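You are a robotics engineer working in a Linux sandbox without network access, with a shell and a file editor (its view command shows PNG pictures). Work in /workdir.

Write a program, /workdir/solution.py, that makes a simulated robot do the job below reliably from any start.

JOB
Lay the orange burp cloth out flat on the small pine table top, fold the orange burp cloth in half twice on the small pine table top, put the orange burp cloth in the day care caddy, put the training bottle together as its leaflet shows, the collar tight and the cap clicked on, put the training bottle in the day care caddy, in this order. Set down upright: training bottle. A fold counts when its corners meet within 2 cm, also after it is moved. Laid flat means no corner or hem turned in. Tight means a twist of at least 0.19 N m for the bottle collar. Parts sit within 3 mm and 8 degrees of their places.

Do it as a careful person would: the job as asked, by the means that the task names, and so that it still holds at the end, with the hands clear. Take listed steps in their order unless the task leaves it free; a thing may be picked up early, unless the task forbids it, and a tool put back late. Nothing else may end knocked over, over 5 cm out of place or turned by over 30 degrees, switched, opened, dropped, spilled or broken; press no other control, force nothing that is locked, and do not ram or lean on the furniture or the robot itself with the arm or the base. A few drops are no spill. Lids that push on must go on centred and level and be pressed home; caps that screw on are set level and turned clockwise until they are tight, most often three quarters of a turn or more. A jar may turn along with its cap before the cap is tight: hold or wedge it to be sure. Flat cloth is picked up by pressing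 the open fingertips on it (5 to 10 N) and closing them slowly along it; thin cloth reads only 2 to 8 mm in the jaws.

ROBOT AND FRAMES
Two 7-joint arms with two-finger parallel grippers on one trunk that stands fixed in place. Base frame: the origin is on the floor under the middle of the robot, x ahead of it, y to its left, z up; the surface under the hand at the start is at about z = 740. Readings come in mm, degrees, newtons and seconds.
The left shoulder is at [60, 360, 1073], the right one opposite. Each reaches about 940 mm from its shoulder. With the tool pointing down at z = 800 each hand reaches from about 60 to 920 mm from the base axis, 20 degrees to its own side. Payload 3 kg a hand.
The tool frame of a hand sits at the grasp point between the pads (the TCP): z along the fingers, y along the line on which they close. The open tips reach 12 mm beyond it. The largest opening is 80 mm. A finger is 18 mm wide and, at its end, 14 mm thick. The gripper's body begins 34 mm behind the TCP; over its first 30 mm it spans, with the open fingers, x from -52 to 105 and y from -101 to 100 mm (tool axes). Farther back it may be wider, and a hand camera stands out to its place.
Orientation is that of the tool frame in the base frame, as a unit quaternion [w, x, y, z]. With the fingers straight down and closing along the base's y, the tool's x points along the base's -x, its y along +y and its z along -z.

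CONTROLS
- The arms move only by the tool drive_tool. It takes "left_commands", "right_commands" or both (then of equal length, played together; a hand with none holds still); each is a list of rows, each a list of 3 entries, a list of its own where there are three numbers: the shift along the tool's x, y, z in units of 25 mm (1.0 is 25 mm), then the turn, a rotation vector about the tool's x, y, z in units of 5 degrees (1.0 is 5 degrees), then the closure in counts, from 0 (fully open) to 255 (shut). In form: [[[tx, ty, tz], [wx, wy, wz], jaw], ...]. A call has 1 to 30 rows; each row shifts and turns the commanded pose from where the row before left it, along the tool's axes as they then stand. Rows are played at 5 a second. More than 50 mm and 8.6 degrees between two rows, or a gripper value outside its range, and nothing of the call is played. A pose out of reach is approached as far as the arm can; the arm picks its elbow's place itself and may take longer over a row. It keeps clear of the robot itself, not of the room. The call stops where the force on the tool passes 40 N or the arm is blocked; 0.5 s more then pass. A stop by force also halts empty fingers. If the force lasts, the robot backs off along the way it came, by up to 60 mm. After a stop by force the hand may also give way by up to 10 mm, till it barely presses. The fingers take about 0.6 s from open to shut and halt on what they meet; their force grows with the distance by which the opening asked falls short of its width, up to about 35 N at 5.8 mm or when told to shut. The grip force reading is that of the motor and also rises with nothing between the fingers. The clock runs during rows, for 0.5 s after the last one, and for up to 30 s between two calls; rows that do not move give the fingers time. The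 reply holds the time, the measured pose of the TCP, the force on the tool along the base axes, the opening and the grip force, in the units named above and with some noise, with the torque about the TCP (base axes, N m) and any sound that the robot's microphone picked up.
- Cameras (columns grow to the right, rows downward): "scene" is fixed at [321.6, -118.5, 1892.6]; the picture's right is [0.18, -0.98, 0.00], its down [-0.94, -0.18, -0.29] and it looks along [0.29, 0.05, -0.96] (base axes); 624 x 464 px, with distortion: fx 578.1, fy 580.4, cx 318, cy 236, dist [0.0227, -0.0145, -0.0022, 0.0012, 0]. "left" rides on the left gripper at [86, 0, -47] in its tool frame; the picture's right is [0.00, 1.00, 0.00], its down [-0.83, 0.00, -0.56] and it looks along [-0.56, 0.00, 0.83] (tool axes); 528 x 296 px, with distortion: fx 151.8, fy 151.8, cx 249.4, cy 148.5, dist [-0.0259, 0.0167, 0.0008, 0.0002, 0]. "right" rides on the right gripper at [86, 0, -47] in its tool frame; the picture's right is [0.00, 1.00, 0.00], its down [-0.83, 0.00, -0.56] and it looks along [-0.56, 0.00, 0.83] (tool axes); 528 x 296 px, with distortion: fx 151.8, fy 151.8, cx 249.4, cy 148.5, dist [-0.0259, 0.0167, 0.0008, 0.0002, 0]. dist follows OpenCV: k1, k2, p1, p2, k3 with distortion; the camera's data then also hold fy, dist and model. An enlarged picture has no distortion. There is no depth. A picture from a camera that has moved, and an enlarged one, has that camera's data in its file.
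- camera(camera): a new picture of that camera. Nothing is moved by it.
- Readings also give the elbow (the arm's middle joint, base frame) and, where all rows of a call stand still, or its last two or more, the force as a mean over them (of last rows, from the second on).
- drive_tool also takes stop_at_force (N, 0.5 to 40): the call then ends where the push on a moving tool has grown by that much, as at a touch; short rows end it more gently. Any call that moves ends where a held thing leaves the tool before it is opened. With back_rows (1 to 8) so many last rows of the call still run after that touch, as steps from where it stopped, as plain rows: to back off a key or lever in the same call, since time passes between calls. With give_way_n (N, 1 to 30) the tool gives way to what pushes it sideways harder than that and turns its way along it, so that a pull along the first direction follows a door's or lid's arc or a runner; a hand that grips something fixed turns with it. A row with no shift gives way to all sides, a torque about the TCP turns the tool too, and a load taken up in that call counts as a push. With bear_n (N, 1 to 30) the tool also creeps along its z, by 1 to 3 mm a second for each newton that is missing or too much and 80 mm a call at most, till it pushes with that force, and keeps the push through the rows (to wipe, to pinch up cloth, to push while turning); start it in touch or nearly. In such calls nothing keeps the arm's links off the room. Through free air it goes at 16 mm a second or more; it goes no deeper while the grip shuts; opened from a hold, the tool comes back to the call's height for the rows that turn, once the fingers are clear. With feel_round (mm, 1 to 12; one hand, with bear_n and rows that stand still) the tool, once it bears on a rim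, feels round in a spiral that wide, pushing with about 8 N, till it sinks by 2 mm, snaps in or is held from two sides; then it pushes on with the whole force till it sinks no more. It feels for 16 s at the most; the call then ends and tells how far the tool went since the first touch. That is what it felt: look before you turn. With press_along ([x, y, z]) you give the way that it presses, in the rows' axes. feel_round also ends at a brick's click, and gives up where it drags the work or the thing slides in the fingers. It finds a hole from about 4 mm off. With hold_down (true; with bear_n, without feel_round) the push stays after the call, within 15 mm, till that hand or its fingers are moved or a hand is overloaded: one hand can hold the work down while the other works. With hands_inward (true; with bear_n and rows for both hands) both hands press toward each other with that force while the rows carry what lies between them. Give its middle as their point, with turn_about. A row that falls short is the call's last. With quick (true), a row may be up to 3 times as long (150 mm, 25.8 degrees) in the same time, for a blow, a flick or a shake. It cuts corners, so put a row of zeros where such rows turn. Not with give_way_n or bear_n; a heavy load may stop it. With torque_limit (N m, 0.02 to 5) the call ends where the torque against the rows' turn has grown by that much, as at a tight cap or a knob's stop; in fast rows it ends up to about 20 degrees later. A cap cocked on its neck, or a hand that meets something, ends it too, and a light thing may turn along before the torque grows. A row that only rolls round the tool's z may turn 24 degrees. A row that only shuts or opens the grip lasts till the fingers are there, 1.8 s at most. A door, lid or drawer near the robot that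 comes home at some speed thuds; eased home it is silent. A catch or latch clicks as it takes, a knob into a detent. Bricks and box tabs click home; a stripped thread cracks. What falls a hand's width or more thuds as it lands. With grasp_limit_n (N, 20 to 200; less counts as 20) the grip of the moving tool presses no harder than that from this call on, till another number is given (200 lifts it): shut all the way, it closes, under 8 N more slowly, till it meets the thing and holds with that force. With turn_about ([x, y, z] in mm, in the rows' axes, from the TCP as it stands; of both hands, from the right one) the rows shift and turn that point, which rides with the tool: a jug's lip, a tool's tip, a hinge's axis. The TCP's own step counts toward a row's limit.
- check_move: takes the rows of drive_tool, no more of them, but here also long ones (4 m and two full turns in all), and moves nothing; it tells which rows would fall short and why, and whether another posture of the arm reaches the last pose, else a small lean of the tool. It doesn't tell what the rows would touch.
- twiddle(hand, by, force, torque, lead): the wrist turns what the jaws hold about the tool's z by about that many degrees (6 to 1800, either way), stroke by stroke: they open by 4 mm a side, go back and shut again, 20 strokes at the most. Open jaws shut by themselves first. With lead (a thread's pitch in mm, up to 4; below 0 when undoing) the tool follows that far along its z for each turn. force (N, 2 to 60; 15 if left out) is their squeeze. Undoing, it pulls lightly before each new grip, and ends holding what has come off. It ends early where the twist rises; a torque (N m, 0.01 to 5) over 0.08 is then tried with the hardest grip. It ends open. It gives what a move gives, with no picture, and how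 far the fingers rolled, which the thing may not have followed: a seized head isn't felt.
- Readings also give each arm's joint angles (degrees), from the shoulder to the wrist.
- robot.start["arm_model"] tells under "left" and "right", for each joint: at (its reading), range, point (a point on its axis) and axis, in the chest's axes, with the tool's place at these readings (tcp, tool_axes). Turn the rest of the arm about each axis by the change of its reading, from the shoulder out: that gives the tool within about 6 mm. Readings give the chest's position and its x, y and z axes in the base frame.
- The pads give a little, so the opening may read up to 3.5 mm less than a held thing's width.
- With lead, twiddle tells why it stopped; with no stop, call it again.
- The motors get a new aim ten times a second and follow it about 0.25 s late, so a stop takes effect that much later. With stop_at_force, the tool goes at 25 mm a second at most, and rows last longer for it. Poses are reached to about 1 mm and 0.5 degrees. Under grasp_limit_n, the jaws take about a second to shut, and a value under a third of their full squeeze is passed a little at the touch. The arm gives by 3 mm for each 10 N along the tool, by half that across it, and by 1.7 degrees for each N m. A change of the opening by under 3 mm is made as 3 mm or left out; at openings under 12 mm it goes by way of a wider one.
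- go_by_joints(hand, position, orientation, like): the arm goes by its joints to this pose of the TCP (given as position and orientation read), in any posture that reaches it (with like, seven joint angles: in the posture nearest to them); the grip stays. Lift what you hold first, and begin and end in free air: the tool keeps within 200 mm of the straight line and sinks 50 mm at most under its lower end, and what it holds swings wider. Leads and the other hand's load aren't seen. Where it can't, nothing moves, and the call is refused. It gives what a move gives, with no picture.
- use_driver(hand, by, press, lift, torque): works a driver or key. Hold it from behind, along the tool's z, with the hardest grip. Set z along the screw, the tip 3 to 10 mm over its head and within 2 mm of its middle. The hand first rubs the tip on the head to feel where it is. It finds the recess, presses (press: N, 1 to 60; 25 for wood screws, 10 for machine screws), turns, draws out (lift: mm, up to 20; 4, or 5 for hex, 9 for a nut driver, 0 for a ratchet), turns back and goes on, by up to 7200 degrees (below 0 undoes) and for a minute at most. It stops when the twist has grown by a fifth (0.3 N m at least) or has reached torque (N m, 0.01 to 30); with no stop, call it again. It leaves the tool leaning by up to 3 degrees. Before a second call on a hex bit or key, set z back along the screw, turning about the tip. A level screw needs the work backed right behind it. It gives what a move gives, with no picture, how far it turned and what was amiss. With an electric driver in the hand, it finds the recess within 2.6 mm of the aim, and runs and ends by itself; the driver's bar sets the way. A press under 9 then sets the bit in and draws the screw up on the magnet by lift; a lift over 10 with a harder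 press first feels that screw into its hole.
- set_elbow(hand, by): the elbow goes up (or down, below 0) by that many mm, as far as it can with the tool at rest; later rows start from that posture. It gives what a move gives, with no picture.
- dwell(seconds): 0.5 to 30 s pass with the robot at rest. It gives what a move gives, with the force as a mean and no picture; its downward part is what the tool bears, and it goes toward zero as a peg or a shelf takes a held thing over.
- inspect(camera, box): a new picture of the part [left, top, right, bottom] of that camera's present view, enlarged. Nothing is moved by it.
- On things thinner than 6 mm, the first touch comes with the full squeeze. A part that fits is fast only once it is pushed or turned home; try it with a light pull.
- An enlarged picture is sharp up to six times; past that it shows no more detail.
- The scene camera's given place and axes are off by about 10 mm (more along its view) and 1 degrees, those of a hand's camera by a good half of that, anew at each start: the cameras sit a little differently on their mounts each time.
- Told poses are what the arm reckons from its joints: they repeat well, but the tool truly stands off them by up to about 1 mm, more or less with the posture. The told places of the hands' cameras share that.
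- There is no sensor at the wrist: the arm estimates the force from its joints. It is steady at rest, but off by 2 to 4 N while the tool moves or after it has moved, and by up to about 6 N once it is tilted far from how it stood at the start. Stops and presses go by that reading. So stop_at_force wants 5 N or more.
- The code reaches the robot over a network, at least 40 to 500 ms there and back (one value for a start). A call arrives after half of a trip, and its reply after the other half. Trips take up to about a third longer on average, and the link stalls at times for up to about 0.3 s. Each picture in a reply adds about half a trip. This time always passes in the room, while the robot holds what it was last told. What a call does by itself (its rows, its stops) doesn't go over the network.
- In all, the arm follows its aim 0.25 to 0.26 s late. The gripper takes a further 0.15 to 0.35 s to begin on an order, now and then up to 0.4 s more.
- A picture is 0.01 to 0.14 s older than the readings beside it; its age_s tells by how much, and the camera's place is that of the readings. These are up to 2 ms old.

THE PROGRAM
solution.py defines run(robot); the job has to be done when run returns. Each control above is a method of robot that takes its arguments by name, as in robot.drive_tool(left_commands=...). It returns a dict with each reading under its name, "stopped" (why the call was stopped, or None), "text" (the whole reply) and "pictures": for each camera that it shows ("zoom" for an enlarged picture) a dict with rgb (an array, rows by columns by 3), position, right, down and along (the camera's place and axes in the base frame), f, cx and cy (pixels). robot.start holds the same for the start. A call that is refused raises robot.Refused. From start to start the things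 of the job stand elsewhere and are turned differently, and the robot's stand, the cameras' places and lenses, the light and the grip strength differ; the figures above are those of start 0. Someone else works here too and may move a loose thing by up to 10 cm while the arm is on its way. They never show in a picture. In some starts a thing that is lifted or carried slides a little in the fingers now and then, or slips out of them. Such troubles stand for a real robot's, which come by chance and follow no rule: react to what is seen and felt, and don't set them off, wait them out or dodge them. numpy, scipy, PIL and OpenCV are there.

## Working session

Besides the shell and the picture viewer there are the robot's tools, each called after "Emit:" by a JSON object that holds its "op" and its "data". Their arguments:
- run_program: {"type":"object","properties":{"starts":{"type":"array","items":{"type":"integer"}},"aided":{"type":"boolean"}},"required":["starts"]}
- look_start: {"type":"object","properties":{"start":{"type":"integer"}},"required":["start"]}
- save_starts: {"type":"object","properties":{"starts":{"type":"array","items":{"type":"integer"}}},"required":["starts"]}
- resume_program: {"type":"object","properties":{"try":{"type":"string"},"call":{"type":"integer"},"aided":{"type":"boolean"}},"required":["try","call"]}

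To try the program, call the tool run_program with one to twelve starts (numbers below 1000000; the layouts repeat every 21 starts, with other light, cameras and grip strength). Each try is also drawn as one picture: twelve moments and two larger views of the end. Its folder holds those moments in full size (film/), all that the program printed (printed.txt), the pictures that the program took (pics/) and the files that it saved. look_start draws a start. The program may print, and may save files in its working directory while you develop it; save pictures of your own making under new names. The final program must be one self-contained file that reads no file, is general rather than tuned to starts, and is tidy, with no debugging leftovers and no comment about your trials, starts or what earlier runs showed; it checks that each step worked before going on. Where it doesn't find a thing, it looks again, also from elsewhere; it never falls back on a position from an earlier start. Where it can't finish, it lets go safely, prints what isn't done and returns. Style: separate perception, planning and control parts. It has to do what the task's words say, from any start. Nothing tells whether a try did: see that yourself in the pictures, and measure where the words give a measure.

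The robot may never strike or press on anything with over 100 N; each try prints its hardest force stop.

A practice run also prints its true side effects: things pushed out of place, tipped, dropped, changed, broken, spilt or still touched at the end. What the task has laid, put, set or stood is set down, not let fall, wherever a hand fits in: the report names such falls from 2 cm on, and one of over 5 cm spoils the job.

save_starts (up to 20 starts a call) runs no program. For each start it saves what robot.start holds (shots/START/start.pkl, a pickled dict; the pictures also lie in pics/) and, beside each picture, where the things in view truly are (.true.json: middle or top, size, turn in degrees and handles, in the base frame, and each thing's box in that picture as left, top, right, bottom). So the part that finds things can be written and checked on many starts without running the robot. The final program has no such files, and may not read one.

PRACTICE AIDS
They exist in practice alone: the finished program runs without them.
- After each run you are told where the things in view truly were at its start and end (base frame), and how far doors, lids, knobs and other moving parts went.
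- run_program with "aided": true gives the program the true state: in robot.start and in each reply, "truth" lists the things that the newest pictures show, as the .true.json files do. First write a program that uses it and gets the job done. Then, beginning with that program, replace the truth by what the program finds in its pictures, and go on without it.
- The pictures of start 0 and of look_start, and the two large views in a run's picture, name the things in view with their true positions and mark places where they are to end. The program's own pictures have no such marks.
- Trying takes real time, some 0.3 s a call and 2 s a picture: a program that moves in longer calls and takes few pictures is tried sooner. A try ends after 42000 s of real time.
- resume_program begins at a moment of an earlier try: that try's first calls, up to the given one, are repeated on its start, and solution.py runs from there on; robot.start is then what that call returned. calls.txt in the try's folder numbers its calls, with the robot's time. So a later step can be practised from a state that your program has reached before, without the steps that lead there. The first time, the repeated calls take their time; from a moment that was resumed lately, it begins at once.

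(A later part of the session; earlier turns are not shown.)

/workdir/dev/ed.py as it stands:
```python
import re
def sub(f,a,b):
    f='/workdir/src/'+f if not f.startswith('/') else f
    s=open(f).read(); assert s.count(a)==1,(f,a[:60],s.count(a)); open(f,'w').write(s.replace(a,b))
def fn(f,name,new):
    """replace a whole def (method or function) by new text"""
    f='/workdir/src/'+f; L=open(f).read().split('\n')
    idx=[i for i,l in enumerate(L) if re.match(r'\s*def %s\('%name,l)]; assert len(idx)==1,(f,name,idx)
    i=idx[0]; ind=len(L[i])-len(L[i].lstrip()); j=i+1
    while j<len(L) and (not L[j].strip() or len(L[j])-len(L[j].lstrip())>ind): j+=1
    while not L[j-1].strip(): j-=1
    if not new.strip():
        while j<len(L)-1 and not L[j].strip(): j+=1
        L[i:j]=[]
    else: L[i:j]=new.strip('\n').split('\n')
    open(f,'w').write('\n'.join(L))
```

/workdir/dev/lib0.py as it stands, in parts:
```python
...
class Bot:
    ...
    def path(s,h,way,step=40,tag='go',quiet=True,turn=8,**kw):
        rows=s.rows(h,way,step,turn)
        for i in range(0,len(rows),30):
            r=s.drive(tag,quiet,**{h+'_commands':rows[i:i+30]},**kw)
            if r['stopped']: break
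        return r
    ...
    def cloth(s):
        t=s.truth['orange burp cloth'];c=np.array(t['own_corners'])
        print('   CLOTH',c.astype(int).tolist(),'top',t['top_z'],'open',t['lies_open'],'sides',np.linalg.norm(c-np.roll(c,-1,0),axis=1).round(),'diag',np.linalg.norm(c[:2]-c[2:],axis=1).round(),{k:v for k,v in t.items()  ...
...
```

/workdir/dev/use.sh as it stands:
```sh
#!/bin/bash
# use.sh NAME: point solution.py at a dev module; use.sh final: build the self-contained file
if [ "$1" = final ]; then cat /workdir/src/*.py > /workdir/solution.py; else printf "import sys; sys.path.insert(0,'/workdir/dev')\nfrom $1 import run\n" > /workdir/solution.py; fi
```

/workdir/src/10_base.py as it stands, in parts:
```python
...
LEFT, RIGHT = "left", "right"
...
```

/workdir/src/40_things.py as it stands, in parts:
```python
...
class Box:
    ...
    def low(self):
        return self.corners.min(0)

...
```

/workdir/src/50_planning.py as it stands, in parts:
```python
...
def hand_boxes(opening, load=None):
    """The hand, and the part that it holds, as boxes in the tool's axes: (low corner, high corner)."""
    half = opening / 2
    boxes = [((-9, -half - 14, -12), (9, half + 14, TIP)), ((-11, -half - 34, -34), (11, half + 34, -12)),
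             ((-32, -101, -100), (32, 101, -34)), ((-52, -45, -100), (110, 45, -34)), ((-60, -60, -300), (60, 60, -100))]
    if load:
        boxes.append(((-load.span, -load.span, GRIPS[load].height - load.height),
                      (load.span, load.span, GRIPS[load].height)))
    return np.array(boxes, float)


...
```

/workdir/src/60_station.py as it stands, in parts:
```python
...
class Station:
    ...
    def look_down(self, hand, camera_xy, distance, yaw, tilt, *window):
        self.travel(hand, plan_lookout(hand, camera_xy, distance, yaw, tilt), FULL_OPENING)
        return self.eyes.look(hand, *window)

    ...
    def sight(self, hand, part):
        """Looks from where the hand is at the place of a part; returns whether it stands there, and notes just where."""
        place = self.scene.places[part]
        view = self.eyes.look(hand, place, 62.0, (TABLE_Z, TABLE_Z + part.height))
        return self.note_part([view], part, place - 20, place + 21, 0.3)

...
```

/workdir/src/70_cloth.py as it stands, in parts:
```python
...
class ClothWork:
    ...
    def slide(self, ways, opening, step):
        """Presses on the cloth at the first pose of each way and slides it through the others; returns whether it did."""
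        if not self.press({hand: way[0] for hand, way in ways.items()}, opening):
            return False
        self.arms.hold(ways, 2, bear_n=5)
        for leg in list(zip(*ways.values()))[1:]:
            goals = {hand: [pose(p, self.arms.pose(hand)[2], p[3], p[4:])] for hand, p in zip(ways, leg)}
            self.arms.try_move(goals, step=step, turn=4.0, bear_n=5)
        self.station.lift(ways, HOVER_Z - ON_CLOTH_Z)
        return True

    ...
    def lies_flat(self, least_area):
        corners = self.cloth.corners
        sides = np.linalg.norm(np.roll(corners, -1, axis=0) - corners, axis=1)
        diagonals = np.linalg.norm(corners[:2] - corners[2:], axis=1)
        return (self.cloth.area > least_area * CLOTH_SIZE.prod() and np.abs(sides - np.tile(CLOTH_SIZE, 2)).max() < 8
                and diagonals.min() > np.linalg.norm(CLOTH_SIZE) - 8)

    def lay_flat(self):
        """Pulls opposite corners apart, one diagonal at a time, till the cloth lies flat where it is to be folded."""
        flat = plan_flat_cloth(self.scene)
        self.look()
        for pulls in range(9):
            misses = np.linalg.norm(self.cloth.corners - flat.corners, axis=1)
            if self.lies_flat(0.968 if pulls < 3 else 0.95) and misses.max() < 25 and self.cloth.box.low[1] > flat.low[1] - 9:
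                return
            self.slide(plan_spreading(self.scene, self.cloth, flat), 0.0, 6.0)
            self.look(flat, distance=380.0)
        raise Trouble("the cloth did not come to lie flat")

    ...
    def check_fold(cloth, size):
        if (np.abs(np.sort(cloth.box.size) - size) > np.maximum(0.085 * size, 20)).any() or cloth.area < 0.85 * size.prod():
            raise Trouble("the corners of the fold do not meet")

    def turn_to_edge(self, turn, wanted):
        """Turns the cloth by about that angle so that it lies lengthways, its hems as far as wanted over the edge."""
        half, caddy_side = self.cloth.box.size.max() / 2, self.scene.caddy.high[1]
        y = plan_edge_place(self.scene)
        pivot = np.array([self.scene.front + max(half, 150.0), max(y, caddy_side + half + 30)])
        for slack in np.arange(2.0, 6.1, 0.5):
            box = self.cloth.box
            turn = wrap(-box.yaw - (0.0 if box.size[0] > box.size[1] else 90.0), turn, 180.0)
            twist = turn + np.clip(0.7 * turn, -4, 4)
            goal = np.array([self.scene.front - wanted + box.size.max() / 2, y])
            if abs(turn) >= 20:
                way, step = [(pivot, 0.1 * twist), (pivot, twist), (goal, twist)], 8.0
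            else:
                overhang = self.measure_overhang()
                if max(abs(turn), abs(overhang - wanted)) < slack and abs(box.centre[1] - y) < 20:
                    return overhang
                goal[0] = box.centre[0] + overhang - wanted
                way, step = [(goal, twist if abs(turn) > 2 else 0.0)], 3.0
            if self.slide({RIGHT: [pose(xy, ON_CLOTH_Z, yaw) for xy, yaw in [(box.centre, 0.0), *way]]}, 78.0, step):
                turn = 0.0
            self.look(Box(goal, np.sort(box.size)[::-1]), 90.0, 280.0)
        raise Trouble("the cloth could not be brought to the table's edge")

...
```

```bash
cd /workdir && cat > /tmp/e.py <<'E'
import sys; sys.path.insert(0,'/workdir/dev')
from ed import *
sub('50_planning.py','''(110, 45, -34)), ((-60, -60, -300), (60, 60, -100))]''','''(110, 45, -34)),
             ((-60, -60, -300), (60, 60, -100))]''')
sub('60_station.py','"""Looks from where the hand is at the place of a part; returns whether it stands there, and notes just where."""','"""Looks at a part\'s place from where the hand is; returns whether it stands there, and notes just where."""')
sub('70_cloth.py','"""Presses on the cloth at the first pose of each way and slides it through the others; returns whether it did."""','"""Presses on the cloth at each way\'s first pose and slides it through the others; returns whether it did."""')
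sub('70_cloth.py','''            if self.lies_flat(0.968 if pulls < 3 else 0.95) and misses.max() < 25 and self.cloth.box.low[1] > flat.low[1] - 9:
''','''            in_place = misses.max() < 25 and self.cloth.box.low[1] > flat.low[1] - 9
            if in_place and self.lies_flat(0.968 if pulls < 3 else 0.95):
''')
sub('70_cloth.py','''        if (np.abs(np.sort(cloth.box.size) - size) > np.maximum(0.085 * size, 20)).any() or cloth.area < 0.85 * size.prod():
''','''        misfit = np.abs(np.sort(cloth.box.size) - size)
        if (misfit > np.maximum(0.085 * size, 20)).any() or cloth.area < 0.85 * size.prod():
''')
sub('70_cloth.py','''        box = self.cloth.box
        edge = np.array([self.scene.front, box.centre[1]])
        view = self.station.look_down(RIGHT, np.maximum(edge, [270, -999]), 230.0, 90.0, 22.0, edge, np.array([60, 135]))
''','''        edge = np.array([self.scene.front, self.cloth.box.centre[1]])
        lookout = (max(edge[0], 270.0), edge[1])
        view = self.station.look_down(RIGHT, lookout, 230.0, 90.0, 22.0, edge, np.array([60, 135]))
''')
E
python /tmp/e.py; dev/use.sh whole
```

```text
(no output)
```

Emit:
{"op": "run_program", "data": {"starts": [252,253,254,255,256,257,258,259,260,261,262,263], "aided": true}}

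```text
start 252: the program ran to its end; ended at 907 s after 624 calls; force stops 0; side effects: none; picture: runs/131_start252/film.png
truly, at the start (base frame, mm): orange burp cloth middle [529.0, -68.0, 751.0], its own corners [[441.0, -174.0, 741.0], [679.0, -225.0, 745.0], [620.0, 39.0, 741.0], [379.0, 89.0, 742.0]], 60% lying open; small pine table top top [710.0, -82.0, 740.0], turned 90.0 degrees; day caddy top [570.0, -395.0, 744.0], turned -90.0 degrees; training bottle middle [588.0, 118.0, 789.0], turned 34.0 degrees; name band middle [740.0, 122.0, 749.0], turned 53.0 degrees; handle ring middle [458.0, 172.0, 757.0], turned 69.0 degrees; air vent middle [418.0, 339.0, 751.0], turned -42.0 degrees; bottle nipple middle [567.0, 296.0, 758.0], turned 58.0 degrees; bottle collar middle [659.0, 233.0, 752.0], turned 110.0 degrees; travel cap middle [829.0, 279.0, 761.0], turned -152.0 degrees; day care caddy middle [570.0, -395.0, 770.0], turned -90.0 degrees; chocolate chip blondie middle [610.0, 483.0, 754.0], turned -93.0 degrees; lemon bar middle [500.0, 483.0, 754.0], turned -89.0 degrees; small baking sheet middle [555.0, 520.0, 746.0], turned -90.0 degrees
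truly, at the end (base frame, mm): orange burp cloth middle [591.0, -444.0, 746.0], its own corners [[488.0, -396.0, 745.0], [488.0, -396.0, 745.0], [498.0, -403.0, 749.0], [484.0, -407.0, 748.0]], 28% lying open; small pine table top top [710.0, -82.0, 740.0], turned 90.0 degrees; day caddy top [579.0, -444.0, 744.0], turned -79.0 degrees; training bottle middle [440.0, -320.0, 789.0], turned -43.0 degrees; name band middle [439.0, -319.0, 754.0], turned -67.0 degrees; handle ring middle [440.0, -320.0, 835.0], turned 10.0 degrees; bottle collar middle [440.0, -320.0, 838.0], turned 5.0 degrees; travel cap middle [440.0, -320.0, 866.0], turned -177.0 degrees; day care caddy middle [579.0, -444.0, 770.0], turned -79.0 degrees; lemon bar middle [500.0, 483.0, 754.0], turned -89.0 degrees; fudge brownie middle [500.0, 558.0, 754.0], turned -87.0 degrees; small baking sheet middle [555.0, 520.0, 746.0], turned -90.0 degrees; chocolate chip blondie middle [610.0, 483.0, 754.0], turned -93.0 degrees; raspberry bar middle [610.0, 558.0, 754.0], turned -91.0 degrees
truly, parts that move: brown pizza box inner wall turns from 90 (shut) to 0 (open) degrees: -0 at the start, -0 to -0 on the way, -0 at the end; brown pizza box wall top turns from 90 (shut) to 0 (open) degrees: -0 at the start, -0 to -0 on the way, -0 at the end
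Stopped: the training bottle was not found on the table.
Not done: put the bottle in the caddy.

start 253: the program ran to its end; ended at 906 s after 559 calls; force stops 0; side effects: none; picture: runs/131_start253/film.png
truly, at the start (base frame, mm): orange burp cloth middle [664.0, -87.0, 751.0], its own corners [[559.0, -176.0, 741.0], [785.0, -268.0, 745.0], [772.0, 3.0, 741.0], [542.0, 93.0, 742.0]], 60% lying open; small pine table top top [760.0, -83.0, 740.0], turned 90.0 degrees; day caddy top [620.0, -395.0, 744.0], turned -90.0 degrees; training bottle middle [644.0, 123.0, 789.0], turned -90.0 degrees; name band middle [821.0, 211.0, 749.0], turned -139.0 degrees; handle ring middle [440.0, 296.0, 757.0], turned -94.0 degrees; air vent middle [556.0, 186.0, 751.0], turned -126.0 degrees; bottle nipple middle [464.0, 176.0, 758.0], turned -54.0 degrees; bottle collar middle [561.0, 299.0, 752.0], turned -146.0 degrees; travel cap middle [712.0, 296.0, 761.0], turned -85.0 degrees; day care caddy middle [620.0, -395.0, 770.0], turned -90.0 degrees; lemon bar middle [550.0, 483.0, 754.0], turned -89.0 degrees; bottle leaflet middle [953.0, -76.0, 873.0], turned -96.0 degrees; chocolate chip blondie middle [660.0, 483.0, 754.0], turned -93.0 degrees; small baking sheet middle [605.0, 520.0, 746.0], turned -90.0 degrees; fudge brownie middle [550.0, 558.0, 754.0], turned -87.0 degrees
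truly, at the end (base frame, mm): orange burp cloth middle [635.0, -393.0, 747.0], its own corners [[546.0, -329.0, 745.0], [545.0, -330.0, 745.0], [551.0, -333.0, 749.0], [536.0, -332.0, 746.0]], 27% lying open; small pine table top top [760.0, -83.0, 740.0], turned 90.0 degrees; day caddy top [620.0, -395.0, 744.0], turned -90.0 degrees; training bottle middle [496.0, -398.0, 793.0], turned 147.0 degrees; name band middle [495.0, -398.0, 758.0], turned 95.0 degrees; handle ring middle [496.0, -398.0, 839.0], turned 1.0 degrees; air vent middle [496.0, -399.0, 843.0], turned 102.0 degrees; bottle nipple middle [496.0, -398.0, 863.0], turned 173.0 degrees; bottle collar middle [496.0, -398.0, 842.0], turned 21.0 degrees; travel cap middle [496.0, -398.0, 870.0], turned -175.0 degrees; day care caddy middle [620.0, -395.0, 770.0], turned -90.0 degrees; lemon bar middle [550.0, 483.0, 754.0], turned -89.0 degrees; fudge brownie middle [550.0, 558.0, 754.0], turned -87.0 degrees; small baking sheet middle [605.0, 520.0, 746.0], turned -90.0 degrees; chocolate chip blondie middle [660.0, 483.0, 754.0], turned -93.0 degrees
The job is done.

start 254: the program ran to its end; ended at 951 s after 605 calls; force stops 0; side effects: none; picture: runs/131_start254/film.png
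truly, at the start (base frame, mm): orange burp cloth middle [690.0, 0.0, 751.0], its own corners [[612.0, -114.0, 741.0], [857.0, -139.0, 746.0], [768.0, 117.0, 741.0], [522.0, 138.0, 742.0]], 60% lying open; small pine table top top [810.0, -33.0, 740.0], turned 90.0 degrees; day caddy top [670.0, -345.0, 744.0], turned -90.0 degrees; training bottle middle [731.0, 284.0, 789.0], turned -76.0 degrees; name band middle [779.0, 173.0, 749.0], turned -108.0 degrees; handle ring middle [498.0, 272.0, 757.0], turned -50.0 degrees; air vent middle [686.0, 386.0, 751.0], turned -135.0 degrees; bottle nipple middle [822.0, 291.0, 758.0], turned -51.0 degrees; bottle collar middle [635.0, 175.0, 752.0], turned 114.0 degrees; travel cap middle [545.0, 410.0, 761.0], turned -78.0 degrees; lemon bar middle [600.0, 532.0, 754.0], turned -89.0 degrees; chocolate chip blondie middle [710.0, 532.0, 754.0], turned -93.0 degrees; small baking sheet middle [655.0, 570.0, 746.0], turned -90.0 degrees; fudge brownie middle [600.0, 608.0, 754.0], turned -87.0 degrees; day care caddy middle [670.0, -345.0, 770.0], turned -90.0 degrees; raspberry bar middle [710.0, 608.0, 754.0], turned -91.0 degrees
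truly, at the end (base frame, mm): orange burp cloth middle [682.0, -342.0, 747.0], its own corners [[591.0, -279.0, 745.0], [591.0, -281.0, 745.0], [598.0, -283.0, 750.0], [583.0, -283.0, 748.0]], 26% lying open; small pine table top top [810.0, -33.0, 740.0], turned 90.0 degrees; day caddy top [670.0, -345.0, 744.0], turned -90.0 degrees; training bottle middle [545.0, -348.0, 793.0], turned -176.0 degrees; name band middle [544.0, -348.0, 758.0], turned 130.0 degrees; handle ring middle [544.0, -348.0, 839.0], turned 175.0 degrees; bottle collar middle [545.0, -348.0, 842.0], turned 17.0 degrees; travel cap middle [545.0, -348.0, 869.0], turned -141.0 degrees; day care caddy middle [670.0, -345.0, 770.0], turned -90.0 degrees; lemon bar middle [600.0, 532.0, 754.0], turned -89.0 degrees
truly, parts that move: brown pizza box right front ear turns from 90 (shut) to 0 (open) degrees: -0 at the start, -0 to -0 on the way, -0 at the end
The job is done.

start 255: the program ran to its end; ended at 1068 s after 696 calls; force stops 0; side effects: none; picture: runs/131_start255/film.png
truly, at the start (base frame, mm): orange burp cloth middle [606.0, -146.0, 751.0], its own corners [[528.0, -259.0, 741.0], [770.0, -288.0, 746.0], [686.0, -30.0, 741.0], [441.0, -4.0, 742.0]], 60% lying open; small pine table top top [710.0, -132.0, 740.0], turned 90.0 degrees; day caddy top [570.0, -445.0, 744.0], turned -90.0 degrees; training bottle middle [756.0, 320.0, 789.0], turned 176.0 degrees; name band middle [693.0, 62.0, 749.0], turned -1.0 degrees; handle ring middle [422.0, 106.0, 757.0], turned 21.0 degrees; air vent middle [541.0, 259.0, 751.0], turned 96.0 degrees; bottle nipple middle [579.0, 53.0, 758.0], turned 32.0 degrees; bottle collar middle [608.0,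 164.0, 752.0], turned 122.0 degrees; travel cap middle [701.0, 217.0, 761.0], turned -115.0 degrees; day care caddy middle [570.0, -445.0, 770.0], turned -90.0 degrees; lemon bar middle [500.0, 433.0, 754.0], turned -89.0 degrees; chocolate chip blondie middle [610.0, 433.0, 754.0], turned -93.0 degrees; bottle leaflet middle [930.0, -114.0, 873.0], turned -83.0 degrees; small baking sheet middle [555.0, 470.0, 746.0], turned -90.0 degrees; fudge brownie middle [500.0, 508.0, 754.0], turned -87.0 degrees
truly, at the end (base frame, mm): orange burp cloth middle [576.0, -446.0, 746.0], its own corners [[485.0, -376.0, 746.0], [484.0, -379.0, 745.0], [493.0, -387.0, 748.0], [490.0, -379.0, 747.0]], 28% lying open; small pine table top top [710.0, -132.0, 740.0], turned 90.0 degrees; day caddy top [570.0, -445.0, 744.0], turned -90.0 degrees; training bottle middle [447.0, -447.0, 793.0], turned -113.0 degrees; name band middle [447.0, -447.0, 758.0], turned 148.0 degrees; handle ring middle [447.0, -447.0, 839.0], turned -1.0 degrees; bottle collar middle [447.0, -447.0, 842.0], turned 125.0 degrees; travel cap middle [447.0, -447.0, 869.0], turned 169.0 degrees; lemon bar middle [500.0, 433.0, 754.0], turned -89.0 degrees; day care caddy middle [570.0, -445.0, 770.0], turned -90.0 degrees; fudge brownie middle [500.0, 508.0, 754.0], turned -87.0 degrees; small baking sheet middle [555.0, 470.0, 746.0], turned -90.0 degrees; chocolate chip blondie middle [610.0, 433.0, 754.0], turned -93.0 degrees; raspberry bar middle [610.0, 508.0, 754.0], turned -91.0 degrees
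The job is done.

start 256: the program ran to its end; ended at 1133 s after 730 calls; force stops 0; side effects: none; picture: runs/131_start256/film.png
truly, at the start (base frame, mm): orange burp cloth middle [623.0, -40.0, 751.0], its own corners [[555.0, -160.0, 741.0], [800.0, -166.0, 746.0], [693.0, 82.0, 741.0], [446.0, 86.0, 742.0]], 61% lying open; small pine table top top [760.0, -32.0, 740.0], turned 90.0 degrees; day caddy top [620.0, -345.0, 744.0], turned -90.0 degrees; training bottle middle [842.0, 304.0, 789.0], turned -81.0 degrees; name band middle [763.0, 166.0, 749.0], turned 35.0 degrees; handle ring middle [642.0, 328.0, 757.0], turned -68.0 degrees; air vent middle [482.0, 307.0, 751.0], turned 101.0 degrees; bottle nipple middle [440.0, 165.0, 758.0], turned -83.0 degrees; bottle collar middle [658.0, 170.0, 752.0], turned 126.0 degrees; travel cap middle [746.0, 332.0, 761.0], turned -84.0 degrees; lemon bar middle [550.0, 533.0, 754.0], turned -89.0 degrees; day care caddy middle [620.0, -345.0, 770.0], turned -90.0 degrees; chocolate chip blondie middle [660.0, 533.0, 754.0], turned -93.0 degrees; small baking sheet middle [605.0, 570.0, 746.0], turned -90.0 degrees; fudge brownie middle [550.0, 608.0, 754.0], turned -87.0 degrees
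truly, at the end (base frame, mm): orange burp cloth middle [631.0, -342.0, 747.0], its own corners [[542.0, -277.0, 746.0], [541.0, -276.0, 745.0], [548.0, -281.0, 750.0], [533.0, -280.0, 748.0]], 28% lying open; small pine table top top [760.0, -32.0, 740.0], turned 90.0 degrees; day caddy top [620.0, -345.0, 744.0], turned -90.0 degrees; training bottle middle [496.0, -350.0, 793.0], turned -163.0 degrees; name band middle [496.0, -350.0, 758.0], turned -41.0 degrees; handle ring middle [495.0, -350.0, 839.0], turned 178.0 degrees; bottle nipple middle [495.0, -351.0, 863.0], turned -167.0 degrees; bottle collar middle [496.0, -350.0, 842.0], turned 24.0 degrees; travel cap middle [496.0, -350.0, 870.0], turned -135.0 degrees; day care caddy middle [620.0, -345.0, 770.0], turned -90.0 degrees; lemon bar middle [550.0, 533.0, 754.0], turned -89.0 degrees; fudge brownie middle [550.0, 608.0, 754.0], turned -87.0 degrees; small baking sheet middle [605.0, 570.0, 746.0], turned -90.0 degrees
The job is done.

start 257: the program ran to its end; ended at 1023 s after 722 calls; force stops 0; side effects: none; picture: runs/131_start257/film.png
truly, at the start (base frame, mm): orange burp cloth middle [485.0, -97.0, 751.0], its own corners [[389.0, -194.0, 741.0], [623.0, -265.0, 746.0], [583.0, 4.0, 741.0], [345.0, 69.0, 742.0]], 61% lying open; small pine table top top [610.0, -83.0, 740.0], turned 90.0 degrees; day caddy top [470.0, -395.0, 744.0], turned -90.0 degrees; training bottle middle [489.0, 293.0, 789.0], turned 127.0 degrees; name band middle [617.0, 69.0, 749.0], turned -102.0 degrees; handle ring middle [346.0, 198.0, 757.0], turned -93.0 degrees; air vent middle [348.0, 321.0, 751.0], turned 83.0 degrees; bottle nipple middle [476.0, 173.0, 758.0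], turned 34.0 degrees; bottle collar middle [698.0, 290.0, 752.0], turned -43.0 degrees; travel cap middle [695.0, 205.0, 761.0], turned -86.0 degrees; day care caddy middle [470.0, -395.0, 770.0], turned -90.0 degrees; bottle leaflet middle [849.0, 16.0, 873.0], turned -88.0 degrees; chocolate chip blondie middle [510.0, 483.0, 754.0], turned -93.0 degrees; lemon bar middle [400.0, 483.0, 754.0], turned -89.0 degrees
truly, at the end (base frame, mm): orange burp cloth middle [479.0, -391.0, 747.0], its own corners [[392.0, -325.0, 746.0], [392.0, -326.0, 745.0], [386.0, -337.0, 748.0], [384.0, -329.0, 747.0]], 27% lying open; small pine table top top [610.0, -83.0, 740.0], turned 90.0 degrees; day caddy top [470.0, -395.0, 744.0], turned -90.0 degrees; training bottle middle [345.0, -397.0, 793.0], turned 15.0 degrees; name band middle [346.0, -396.0, 758.0], turned -173.0 degrees; handle ring middle [345.0, -396.0, 839.0], turned 178.0 degrees; bottle nipple middle [346.0, -396.0, 863.0], turned -69.0 degrees; bottle collar middle [345.0, -397.0, 842.0], turned -174.0 degrees; travel cap middle [345.0, -397.0, 869.0], turned 119.0 degrees; lemon bar middle [400.0, 483.0, 754.0], turned -89.0 degrees; day care caddy middle [470.0, -395.0, 770.0], turned -90.0 degrees; chocolate chip blondie middle [510.0, 483.0, 754.0], turned -93.0 degrees; small baking sheet middle [455.0, 520.0, 746.0], turned -90.0 degrees; fudge brownie middle [400.0, 558.0, 754.0], turned -87.0 degrees; raspberry bar middle [510.0, 558.0, 754.0], turned -91.0 degrees
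The job is done.

start 258: the program ran to its end; ended at 828 s after 508 calls; force stops 0; side effects: none; picture: runs/131_start258/film.png
truly, at the start (base frame, mm): orange burp cloth middle [548.0, -111.0, 751.0], its own corners [[453.0, -210.0, 741.0], [689.0, -277.0, 746.0], [645.0, -9.0, 741.0], [406.0, 54.0, 742.0]], 60% lying open; small pine table top top [710.0, -82.0, 740.0], turned 90.0 degrees; day caddy top [570.0, -395.0, 744.0], turned -90.0 degrees; training bottle middle [638.0, 298.0, 789.0], turned 152.0 degrees; name band middle [759.0, 211.0, 749.0], turned 62.0 degrees; handle ring middle [455.0, 172.0, 757.0], turned 56.0 degrees; air vent middle [477.0, 317.0, 751.0], turned 66.0 degrees; bottle nipple middle [637.0, 177.0, 758.0], turned 46.0 degrees; bottle collar middle [741.0, 377.0, 752.0], turned 99.0 degrees; travel cap middle [741.0, 84.0, 761.0], turned -97.0 degrees; day care caddy middle [570.0, -395.0, 770.0], turned -90.0 degrees; bottle leaflet middle [943.0, 0.0, 873.0], turned -88.0 degrees; lemon bar middle [500.0, 483.0, 754.0], turned -89.0 degrees
truly, at the end (base frame, mm): orange burp cloth middle [584.0, -396.0, 747.0], its own corners [[494.0, -335.0, 745.0], [492.0, -338.0, 745.0], [502.0, -333.0, 748.0], [486.0, -333.0, 746.0]], 27% lying open; small pine table top top [710.0, -82.0, 740.0], turned 90.0 degrees; day caddy top [570.0, -395.0, 744.0], turned -90.0 degrees; training bottle middle [446.0, -397.0, 793.0], turned 69.0 degrees; name band middle [446.0, -397.0, 758.0], turned -55.0 degrees; handle ring middle [445.0, -397.0, 839.0], turned 3.0 degrees; bottle nipple middle [445.0, -398.0, 863.0], turned -43.0 degrees; bottle collar middle [446.0, -397.0, 842.0], turned -22.0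 degrees; travel cap middle [446.0, -397.0, 869.0], turned -142.0 degrees; day care caddy middle [570.0, -395.0, 770.0], turned -90.0 degrees; lemon bar middle [500.0, 483.0, 754.0], turned -89.0 degrees; fudge brownie middle [500.0, 558.0, 754.0], turned -87.0 degrees; small baking sheet middle [555.0, 520.0, 746.0], turned -90.0 degrees; chocolate chip blondie middle [610.0, 483.0, 754.0], turned -93.0 degrees; raspberry bar middle [610.0, 558.0, 754.0], turned -91.0 degrees
truly, parts that move: brown pizza box front wall turns from 90 (shut) to 0 (open) degrees: -0 at the start, -0 to -0 on the way, -0 at the end; brown pizza box right front ear turns from 90 (shut) to 0 (open) degrees: -0 at the start, -0 to -0 on the way, -0 at the end
The job is done.

start 259: the program ran to its end; ended at 900 s after 538 calls; force stops 0; side effects: none; picture: runs/131_start259/film.png
truly, at the start (base frame, mm): orange burp cloth middle [543.0, -96.0, 751.0], its own corners [[462.0, -207.0, 741.0], [704.0, -242.0, 746.0], [626.0, 17.0, 741.0], [382.0, 50.0, 742.0]], 60% lying open; small pine table top top [710.0, -82.0, 740.0], turned 90.0 degrees; day caddy top [570.0, -395.0, 744.0], turned -90.0 degrees; training bottle middle [619.0, 233.0, 789.0], turned -97.0 degrees; name band middle [771.0, 39.0, 749.0], turned 101.0 degrees; handle ring middle [464.0, 280.0, 757.0], turned 34.0 degrees; air vent middle [587.0, 312.0, 751.0], turned -27.0 degrees; bottle nipple middle [442.0, 156.0, 758.0], turned -13.0 degrees; bottle collar middle [780.0, 288.0, 752.0], turned -25.0 degrees; travel cap middle [682.0, 316.0, 761.0], turned 10.0 degrees; lemon bar middle [500.0, 483.0, 754.0], turned -89.0 degrees; chocolate chip blondie middle [610.0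, 483.0, 754.0], turned -93.0 degrees; small baking sheet middle [555.0, 520.0, 746.0], turned -90.0 degrees; fudge brownie middle [500.0, 558.0, 754.0], turned -87.0 degrees; raspberry bar middle [610.0, 558.0, 754.0], turned -91.0 degrees; day care caddy middle [570.0, -395.0, 770.0], turned -90.0 degrees
truly, at the end (base frame, mm): orange burp cloth middle [584.0, -393.0, 747.0], its own corners [[494.0, -331.0, 746.0], [494.0, -332.0, 745.0], [500.0, -335.0, 749.0], [485.0, -333.0, 745.0]], 27% lying open; small pine table top top [710.0, -82.0, 740.0], turned 90.0 degrees; day caddy top [570.0, -395.0, 744.0], turned -90.0 degrees; training bottle middle [446.0, -398.0, 793.0], turned 170.0 degrees; name band middle [446.0, -398.0, 758.0], turned -49.0 degrees; handle ring middle [446.0, -398.0, 839.0], turned 1.0 degrees; bottle nipple middle [446.0, -398.0, 863.0], turned -115.0 degrees; bottle collar middle [446.0, -398.0, 842.0], turned -59.0 degrees; travel cap middle [446.0, -398.0, 870.0], turned -35.0 degrees; day care caddy middle [570.0, -395.0, 770.0], turned -90.0 degrees; lemon bar middle [500.0, 483.0, 754.0], turned -89.0 degrees; fudge brownie middle [500.0, 558.0, 754.0], turned -87.0 degrees; small baking sheet middle [555.0, 520.0, 746.0], turned -90.0 degrees; chocolate chip blondie middle [610.0, 483.0, 754.0], turned -93.0 degrees; raspberry bar middle [610.0, 558.0, 754.0], turned -91.0 degrees
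The job is done.

start 260: the program ran to its end; ended at 961 s after 563 calls; force stops 0; side effects: none; picture: runs/131_start260/film.png
truly, at the start (base frame, mm): orange burp cloth middle [720.0, -158.0, 751.0], its own corners [[638.0, -267.0, 741.0], [879.0, -307.0, 746.0], [805.0, -46.0, 741.0], [561.0, -10.0, 742.0]], 60% lying open; small pine table top top [810.0, -133.0, 740.0], turned 90.0 degrees; day caddy top [670.0, -445.0, 744.0], turned -90.0 degrees; training bottle middle [792.0, 252.0, 789.0], turned -177.0 degrees; name band middle [716.0, 108.0, 749.0], turned 138.0 degrees; handle ring middle [508.0, 159.0, 757.0], turned -93.0 degrees; air vent middle [554.0, 281.0, 751.0], turned 30.0 degrees; bottle nipple middle [613.0, 128.0, 758.0], turned 6.0 degrees; bottle collar middle [646.0, 210.0, 752.0], turned -45.0 degrees; travel cap middle [815.0, 132.0, 761.0], turned 134.0 degrees; day care caddy middle [670.0, -445.0, 770.0], turned -90.0 degrees; lemon bar middle [600.0, 432.0, 754.0], turned -89.0 degrees; chocolate chip blondie middle [710.0, 432.0, 754.0], turned -93.0 degrees
truly, at the end (base frame, mm): orange burp cloth middle [682.0, -445.0, 747.0], its own corners [[591.0, -384.0, 746.0], [591.0, -385.0, 745.0], [591.0, -388.0, 748.0], [589.0, -383.0, 746.0]], 27% lying open; small pine table top top [810.0, -133.0, 740.0], turned 90.0 degrees; day caddy top [670.0, -445.0, 744.0], turned -90.0 degrees; training bottle middle [545.0, -447.0, 793.0], turned 116.0 degrees; name band middle [546.0, -447.0, 758.0], turned 64.0 degrees; handle ring middle [546.0, -447.0, 839.0], turned -176.0 degrees; bottle nipple middle [545.0, -447.0, 863.0], turned -38.0 degrees; bottle collar middle [545.0, -447.0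, 842.0], turned -147.0 degrees; travel cap middle [545.0, -447.0, 869.0], turned 95.0 degrees; day care caddy middle [670.0, -445.0, 770.0], turned -90.0 degrees; lemon bar middle [600.0, 432.0, 754.0], turned -89.0 degrees; fudge brownie middle [600.0, 507.0, 754.0], turned -87.0 degrees; small baking sheet middle [655.0, 470.0, 746.0], turned -90.0 degrees
The job is done.

start 261: the program ran to its end; ended at 901 s after 577 calls; force stops 0; side effects: none; picture: runs/131_start261/film.png
truly, at the start (base frame, mm): orange burp cloth middle [661.0, -59.0, 751.0], its own corners [[574.0, -165.0, 741.0], [816.0, -211.0, 746.0], [749.0, 51.0, 741.0], [506.0, 94.0, 742.0]], 60% lying open; small pine table top top [760.0, -32.0, 740.0], turned 90.0 degrees; day caddy top [620.0, -345.0, 744.0], turned -90.0 degrees; training bottle middle [651.0, 219.0, 789.0], turned -147.0 degrees; name band middle [780.0, 233.0, 749.0], turned 75.0 degrees; handle ring middle [484.0, 297.0, 757.0], turned 98.0 degrees; air vent middle [543.0, 184.0, 751.0], turned 139.0 degrees; bottle nipple middle [569.0, 342.0, 758.0], turned -83.0 degrees; bottle collar middle [666.0, 343.0, 752.0], turned -113.0 degrees; travel cap middle [861.0, 368.0, 761.0], turned 97.0 degrees; day care caddy middle [620.0, -345.0, 770.0], turned -90.0 degrees; lemon bar middle [550.0, 533.0, 754.0], turned -89.0 degrees; chocolate chip blondie middle [660.0, 533.0, 754.0], turned -93.0 degrees; small baking sheet middle [605.0, 570.0, 746.0], turned -90.0 degrees; fudge brownie middle [550.0, 608.0, 754.0], turned -87.0 degrees; bottle leaflet middle [953.0, -88.0, 873.0], turned -101.0 degrees
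truly, at the end (base frame, mm): orange burp cloth middle [631.0, -345.0, 746.0], its own corners [[535.0, -280.0, 746.0], [536.0, -282.0, 745.0], [548.0, -290.0, 749.0], [540.0, -285.0, 748.0]], 27% lying open; small pine table top top [760.0, -32.0, 740.0], turned 90.0 degrees; day caddy top [620.0, -345.0, 744.0], turned -90.0 degrees; training bottle middle [495.0, -346.0, 793.0], turned 93.0 degrees; name band middle [496.0, -346.0, 758.0], turned -27.0 degrees; handle ring middle [495.0, -346.0, 839.0], turned 3.0 degrees; air vent middle [495.0, -347.0, 843.0], turned 18.0 degrees; bottle collar middle [495.0, -346.0, 842.0], turned 106.0 degrees; travel cap middle [495.0, -346.0, 869.0], turned 97.0 degrees; day care caddy middle [620.0, -345.0, 770.0], turned -90.0 degrees; lemon bar middle [550.0, 533.0, 754.0], turned -89.0 degrees; fudge brownie middle [550.0, 608.0, 754.0], turned -87.0 degrees; small baking sheet middle [605.0, 570.0, 746.0], turned -90.0 degrees
truly, parts that move: brown pizza box inner wall turns from 90 (shut) to 0 (open) degrees: -0 at the start, -0 to -0 on the way, -0 at the end
The job is done.

start 262: the program ran to its end; ended at 1062 s after 616 calls; force stops 0; side effects: none; picture: runs/131_start262/film.png
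truly, at the start (base frame, mm): orange burp cloth middle [418.0, -59.0, 751.0], its own corners [[327.0, -161.0, 741.0], [565.0, -220.0, 746.0], [512.0, 46.0, 741.0], [271.0, 100.0, 742.0]], 60% lying open; small pine table top top [610.0, -83.0, 740.0], turned 90.0 degrees; day caddy top [470.0, -395.0, 744.0], turned -90.0 degrees; training bottle middle [430.0, 146.0, 789.0], turned 98.0 degrees; name band middle [563.0, 223.0, 749.0], turned 32.0 degrees; handle ring middle [331.0, 217.0, 757.0], turned 99.0 degrees; air vent middle [554.0, 313.0, 751.0], turned 22.0 degrees; bottle nipple middle [655.0, 73.0, 758.0], turned 28.0 degrees; bottle collar middle [428.0, 264.0, 752.0], turned -31.0 degrees; travel cap middle [800.0, 190.0, 761.0], turned 80.0 degrees; day care caddy middle [470.0, -395.0, 770.0], turned -90.0 degrees; bottle leaflet middle [827.0, -102.0, 873.0], turned -87.0 degrees; chocolate chip blondie middle [510.0, 483.0, 754.0], turned -93.0 degrees
truly, at the end (base frame, mm): orange burp cloth middle [491.0, -394.0, 746.0], its own corners [[401.0, -330.0, 745.0], [400.0, -331.0, 745.0], [400.0, -336.0, 748.0], [398.0, -331.0, 747.0]], 27% lying open; small pine table top top [610.0, -83.0, 740.0], turned 90.0 degrees; day caddy top [470.0, -395.0, 744.0], turned -90.0 degrees; training bottle middle [350.0, -398.0, 793.0], turned -3.0 degrees; name band middle [349.0, -398.0, 758.0], turned -52.0 degrees; handle ring middle [350.0, -398.0, 839.0], turned 4.0 degrees; bottle nipple middle [350.0, -399.0, 863.0], turned -74.0 degrees; bottle collar middle [350.0, -398.0, 842.0], turned -156.0 degrees; travel cap middle [350.0, -398.0, 870.0], turned 21.0 degrees; lemon bar middle [400.0, 483.0, 754.0], turned -89.0 degrees; day care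 caddy middle [470.0, -395.0, 770.0], turned -90.0 degrees; chocolate chip blondie middle [510.0, 483.0, 754.0], turned -93.0 degrees; small baking sheet middle [455.0, 520.0, 746.0], turned -90.0 degrees; fudge brownie middle [400.0, 558.0, 754.0], turned -87.0 degrees; raspberry bar middle [510.0, 558.0, 754.0], turned -91.0 degrees; bottle leaflet middle [827.0, -102.0, 873.0], turned -87.0 degrees
truly, parts that move: brown pizza box inner wall turns from 90 (shut) to 0 (open) degrees: -0 at the start, -0 to -0 on the way, -0 at the end
The job is done.

start 263: the program ran to its end; ended at 588 s after 407 calls; force stops 0; side effects: none; picture: runs/131_start263/film.png
truly, at the start (base frame, mm): orange burp cloth middle [462.0, -102.0, 751.0], its own corners [[378.0, -211.0, 741.0], [620.0, -252.0, 746.0], [548.0, 9.0, 741.0], [304.0, 48.0, 742.0]], 61% lying open; small pine table top top [610.0, -83.0, 740.0], turned 90.0 degrees; day caddy top [470.0, -395.0, 744.0], turned -90.0 degrees; training bottle middle [324.0, 375.0, 789.0], turned -84.0 degrees; name band middle [615.0, 84.0, 749.0], turned -51.0 degrees; handle ring middle [320.0, 224.0, 757.0], turned 69.0 degrees; air vent middle [414.0, 267.0, 751.0], turned 94.0 degrees; bottle nipple middle [486.0, 169.0, 758.0], turned -80.0 degrees; bottle collar middle [491.0, 271.0, 752.0], turned 68.0 degrees; travel cap middle [630.0, 255.0, 761.0], turned -152.0 degrees; bottle leaflet middle [813.0, -129.0, 873.0], turned -88.0 degrees; day care caddy middle [470.0, -395.0, 770.0], turned -90.0 degrees; chocolate chip blondie middle [510.0, 483.0, 754.0], turned -93.0 degrees
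truly, at the end (base frame, mm): orange burp cloth middle [484.0, -391.0, 747.0], its own corners [[392.0, -329.0, 745.0], [392.0, -331.0, 745.0], [394.0, -339.0, 750.0], [389.0, -332.0, 749.0]], 27% lying open; small pine table top top [610.0, -83.0, 740.0], turned 90.0 degrees; day caddy top [470.0, -395.0, 744.0], turned -90.0 degrees; training bottle middle [455.0, -1.0, 789.0], turned -82.0 degrees; name band middle [458.0, -1.0, 815.0], turned -76.0 degrees; handle ring middle [320.0, 224.0, 757.0], turned 69.0 degrees; air vent middle [414.0, 267.0, 751.0], turned 94.0 degrees; bottle nipple middle [486.0, 169.0, 758.0], turned -80.0 degrees; bottle collar middle [491.0, 271.0, 752.0], turned 68.0 degrees; travel cap middle [630.0, 255.0, 761.0], turned -152.0 degrees; lemon bar middle [400.0, 483.0, 754.0], turned -89.0 degrees; day care caddy middle [470.0, -395.0, 770.0], turned -90.0 degrees; chocolate chip blondie middle [510.0, 483.0, 754.0], turned -93.0 degrees; small baking sheet middle [455.0, 520.0, 746.0], turned -90.0 degrees; fudge brownie middle [400.0, 558.0, 754.0], turned -87.0 degrees; raspberry bar middle [510.0, 558.0, 754.0], turned -91.0 degrees
Stopped: the name band was not found on the table.
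Not done: put the bottle together; put the bottle in the caddy.
```

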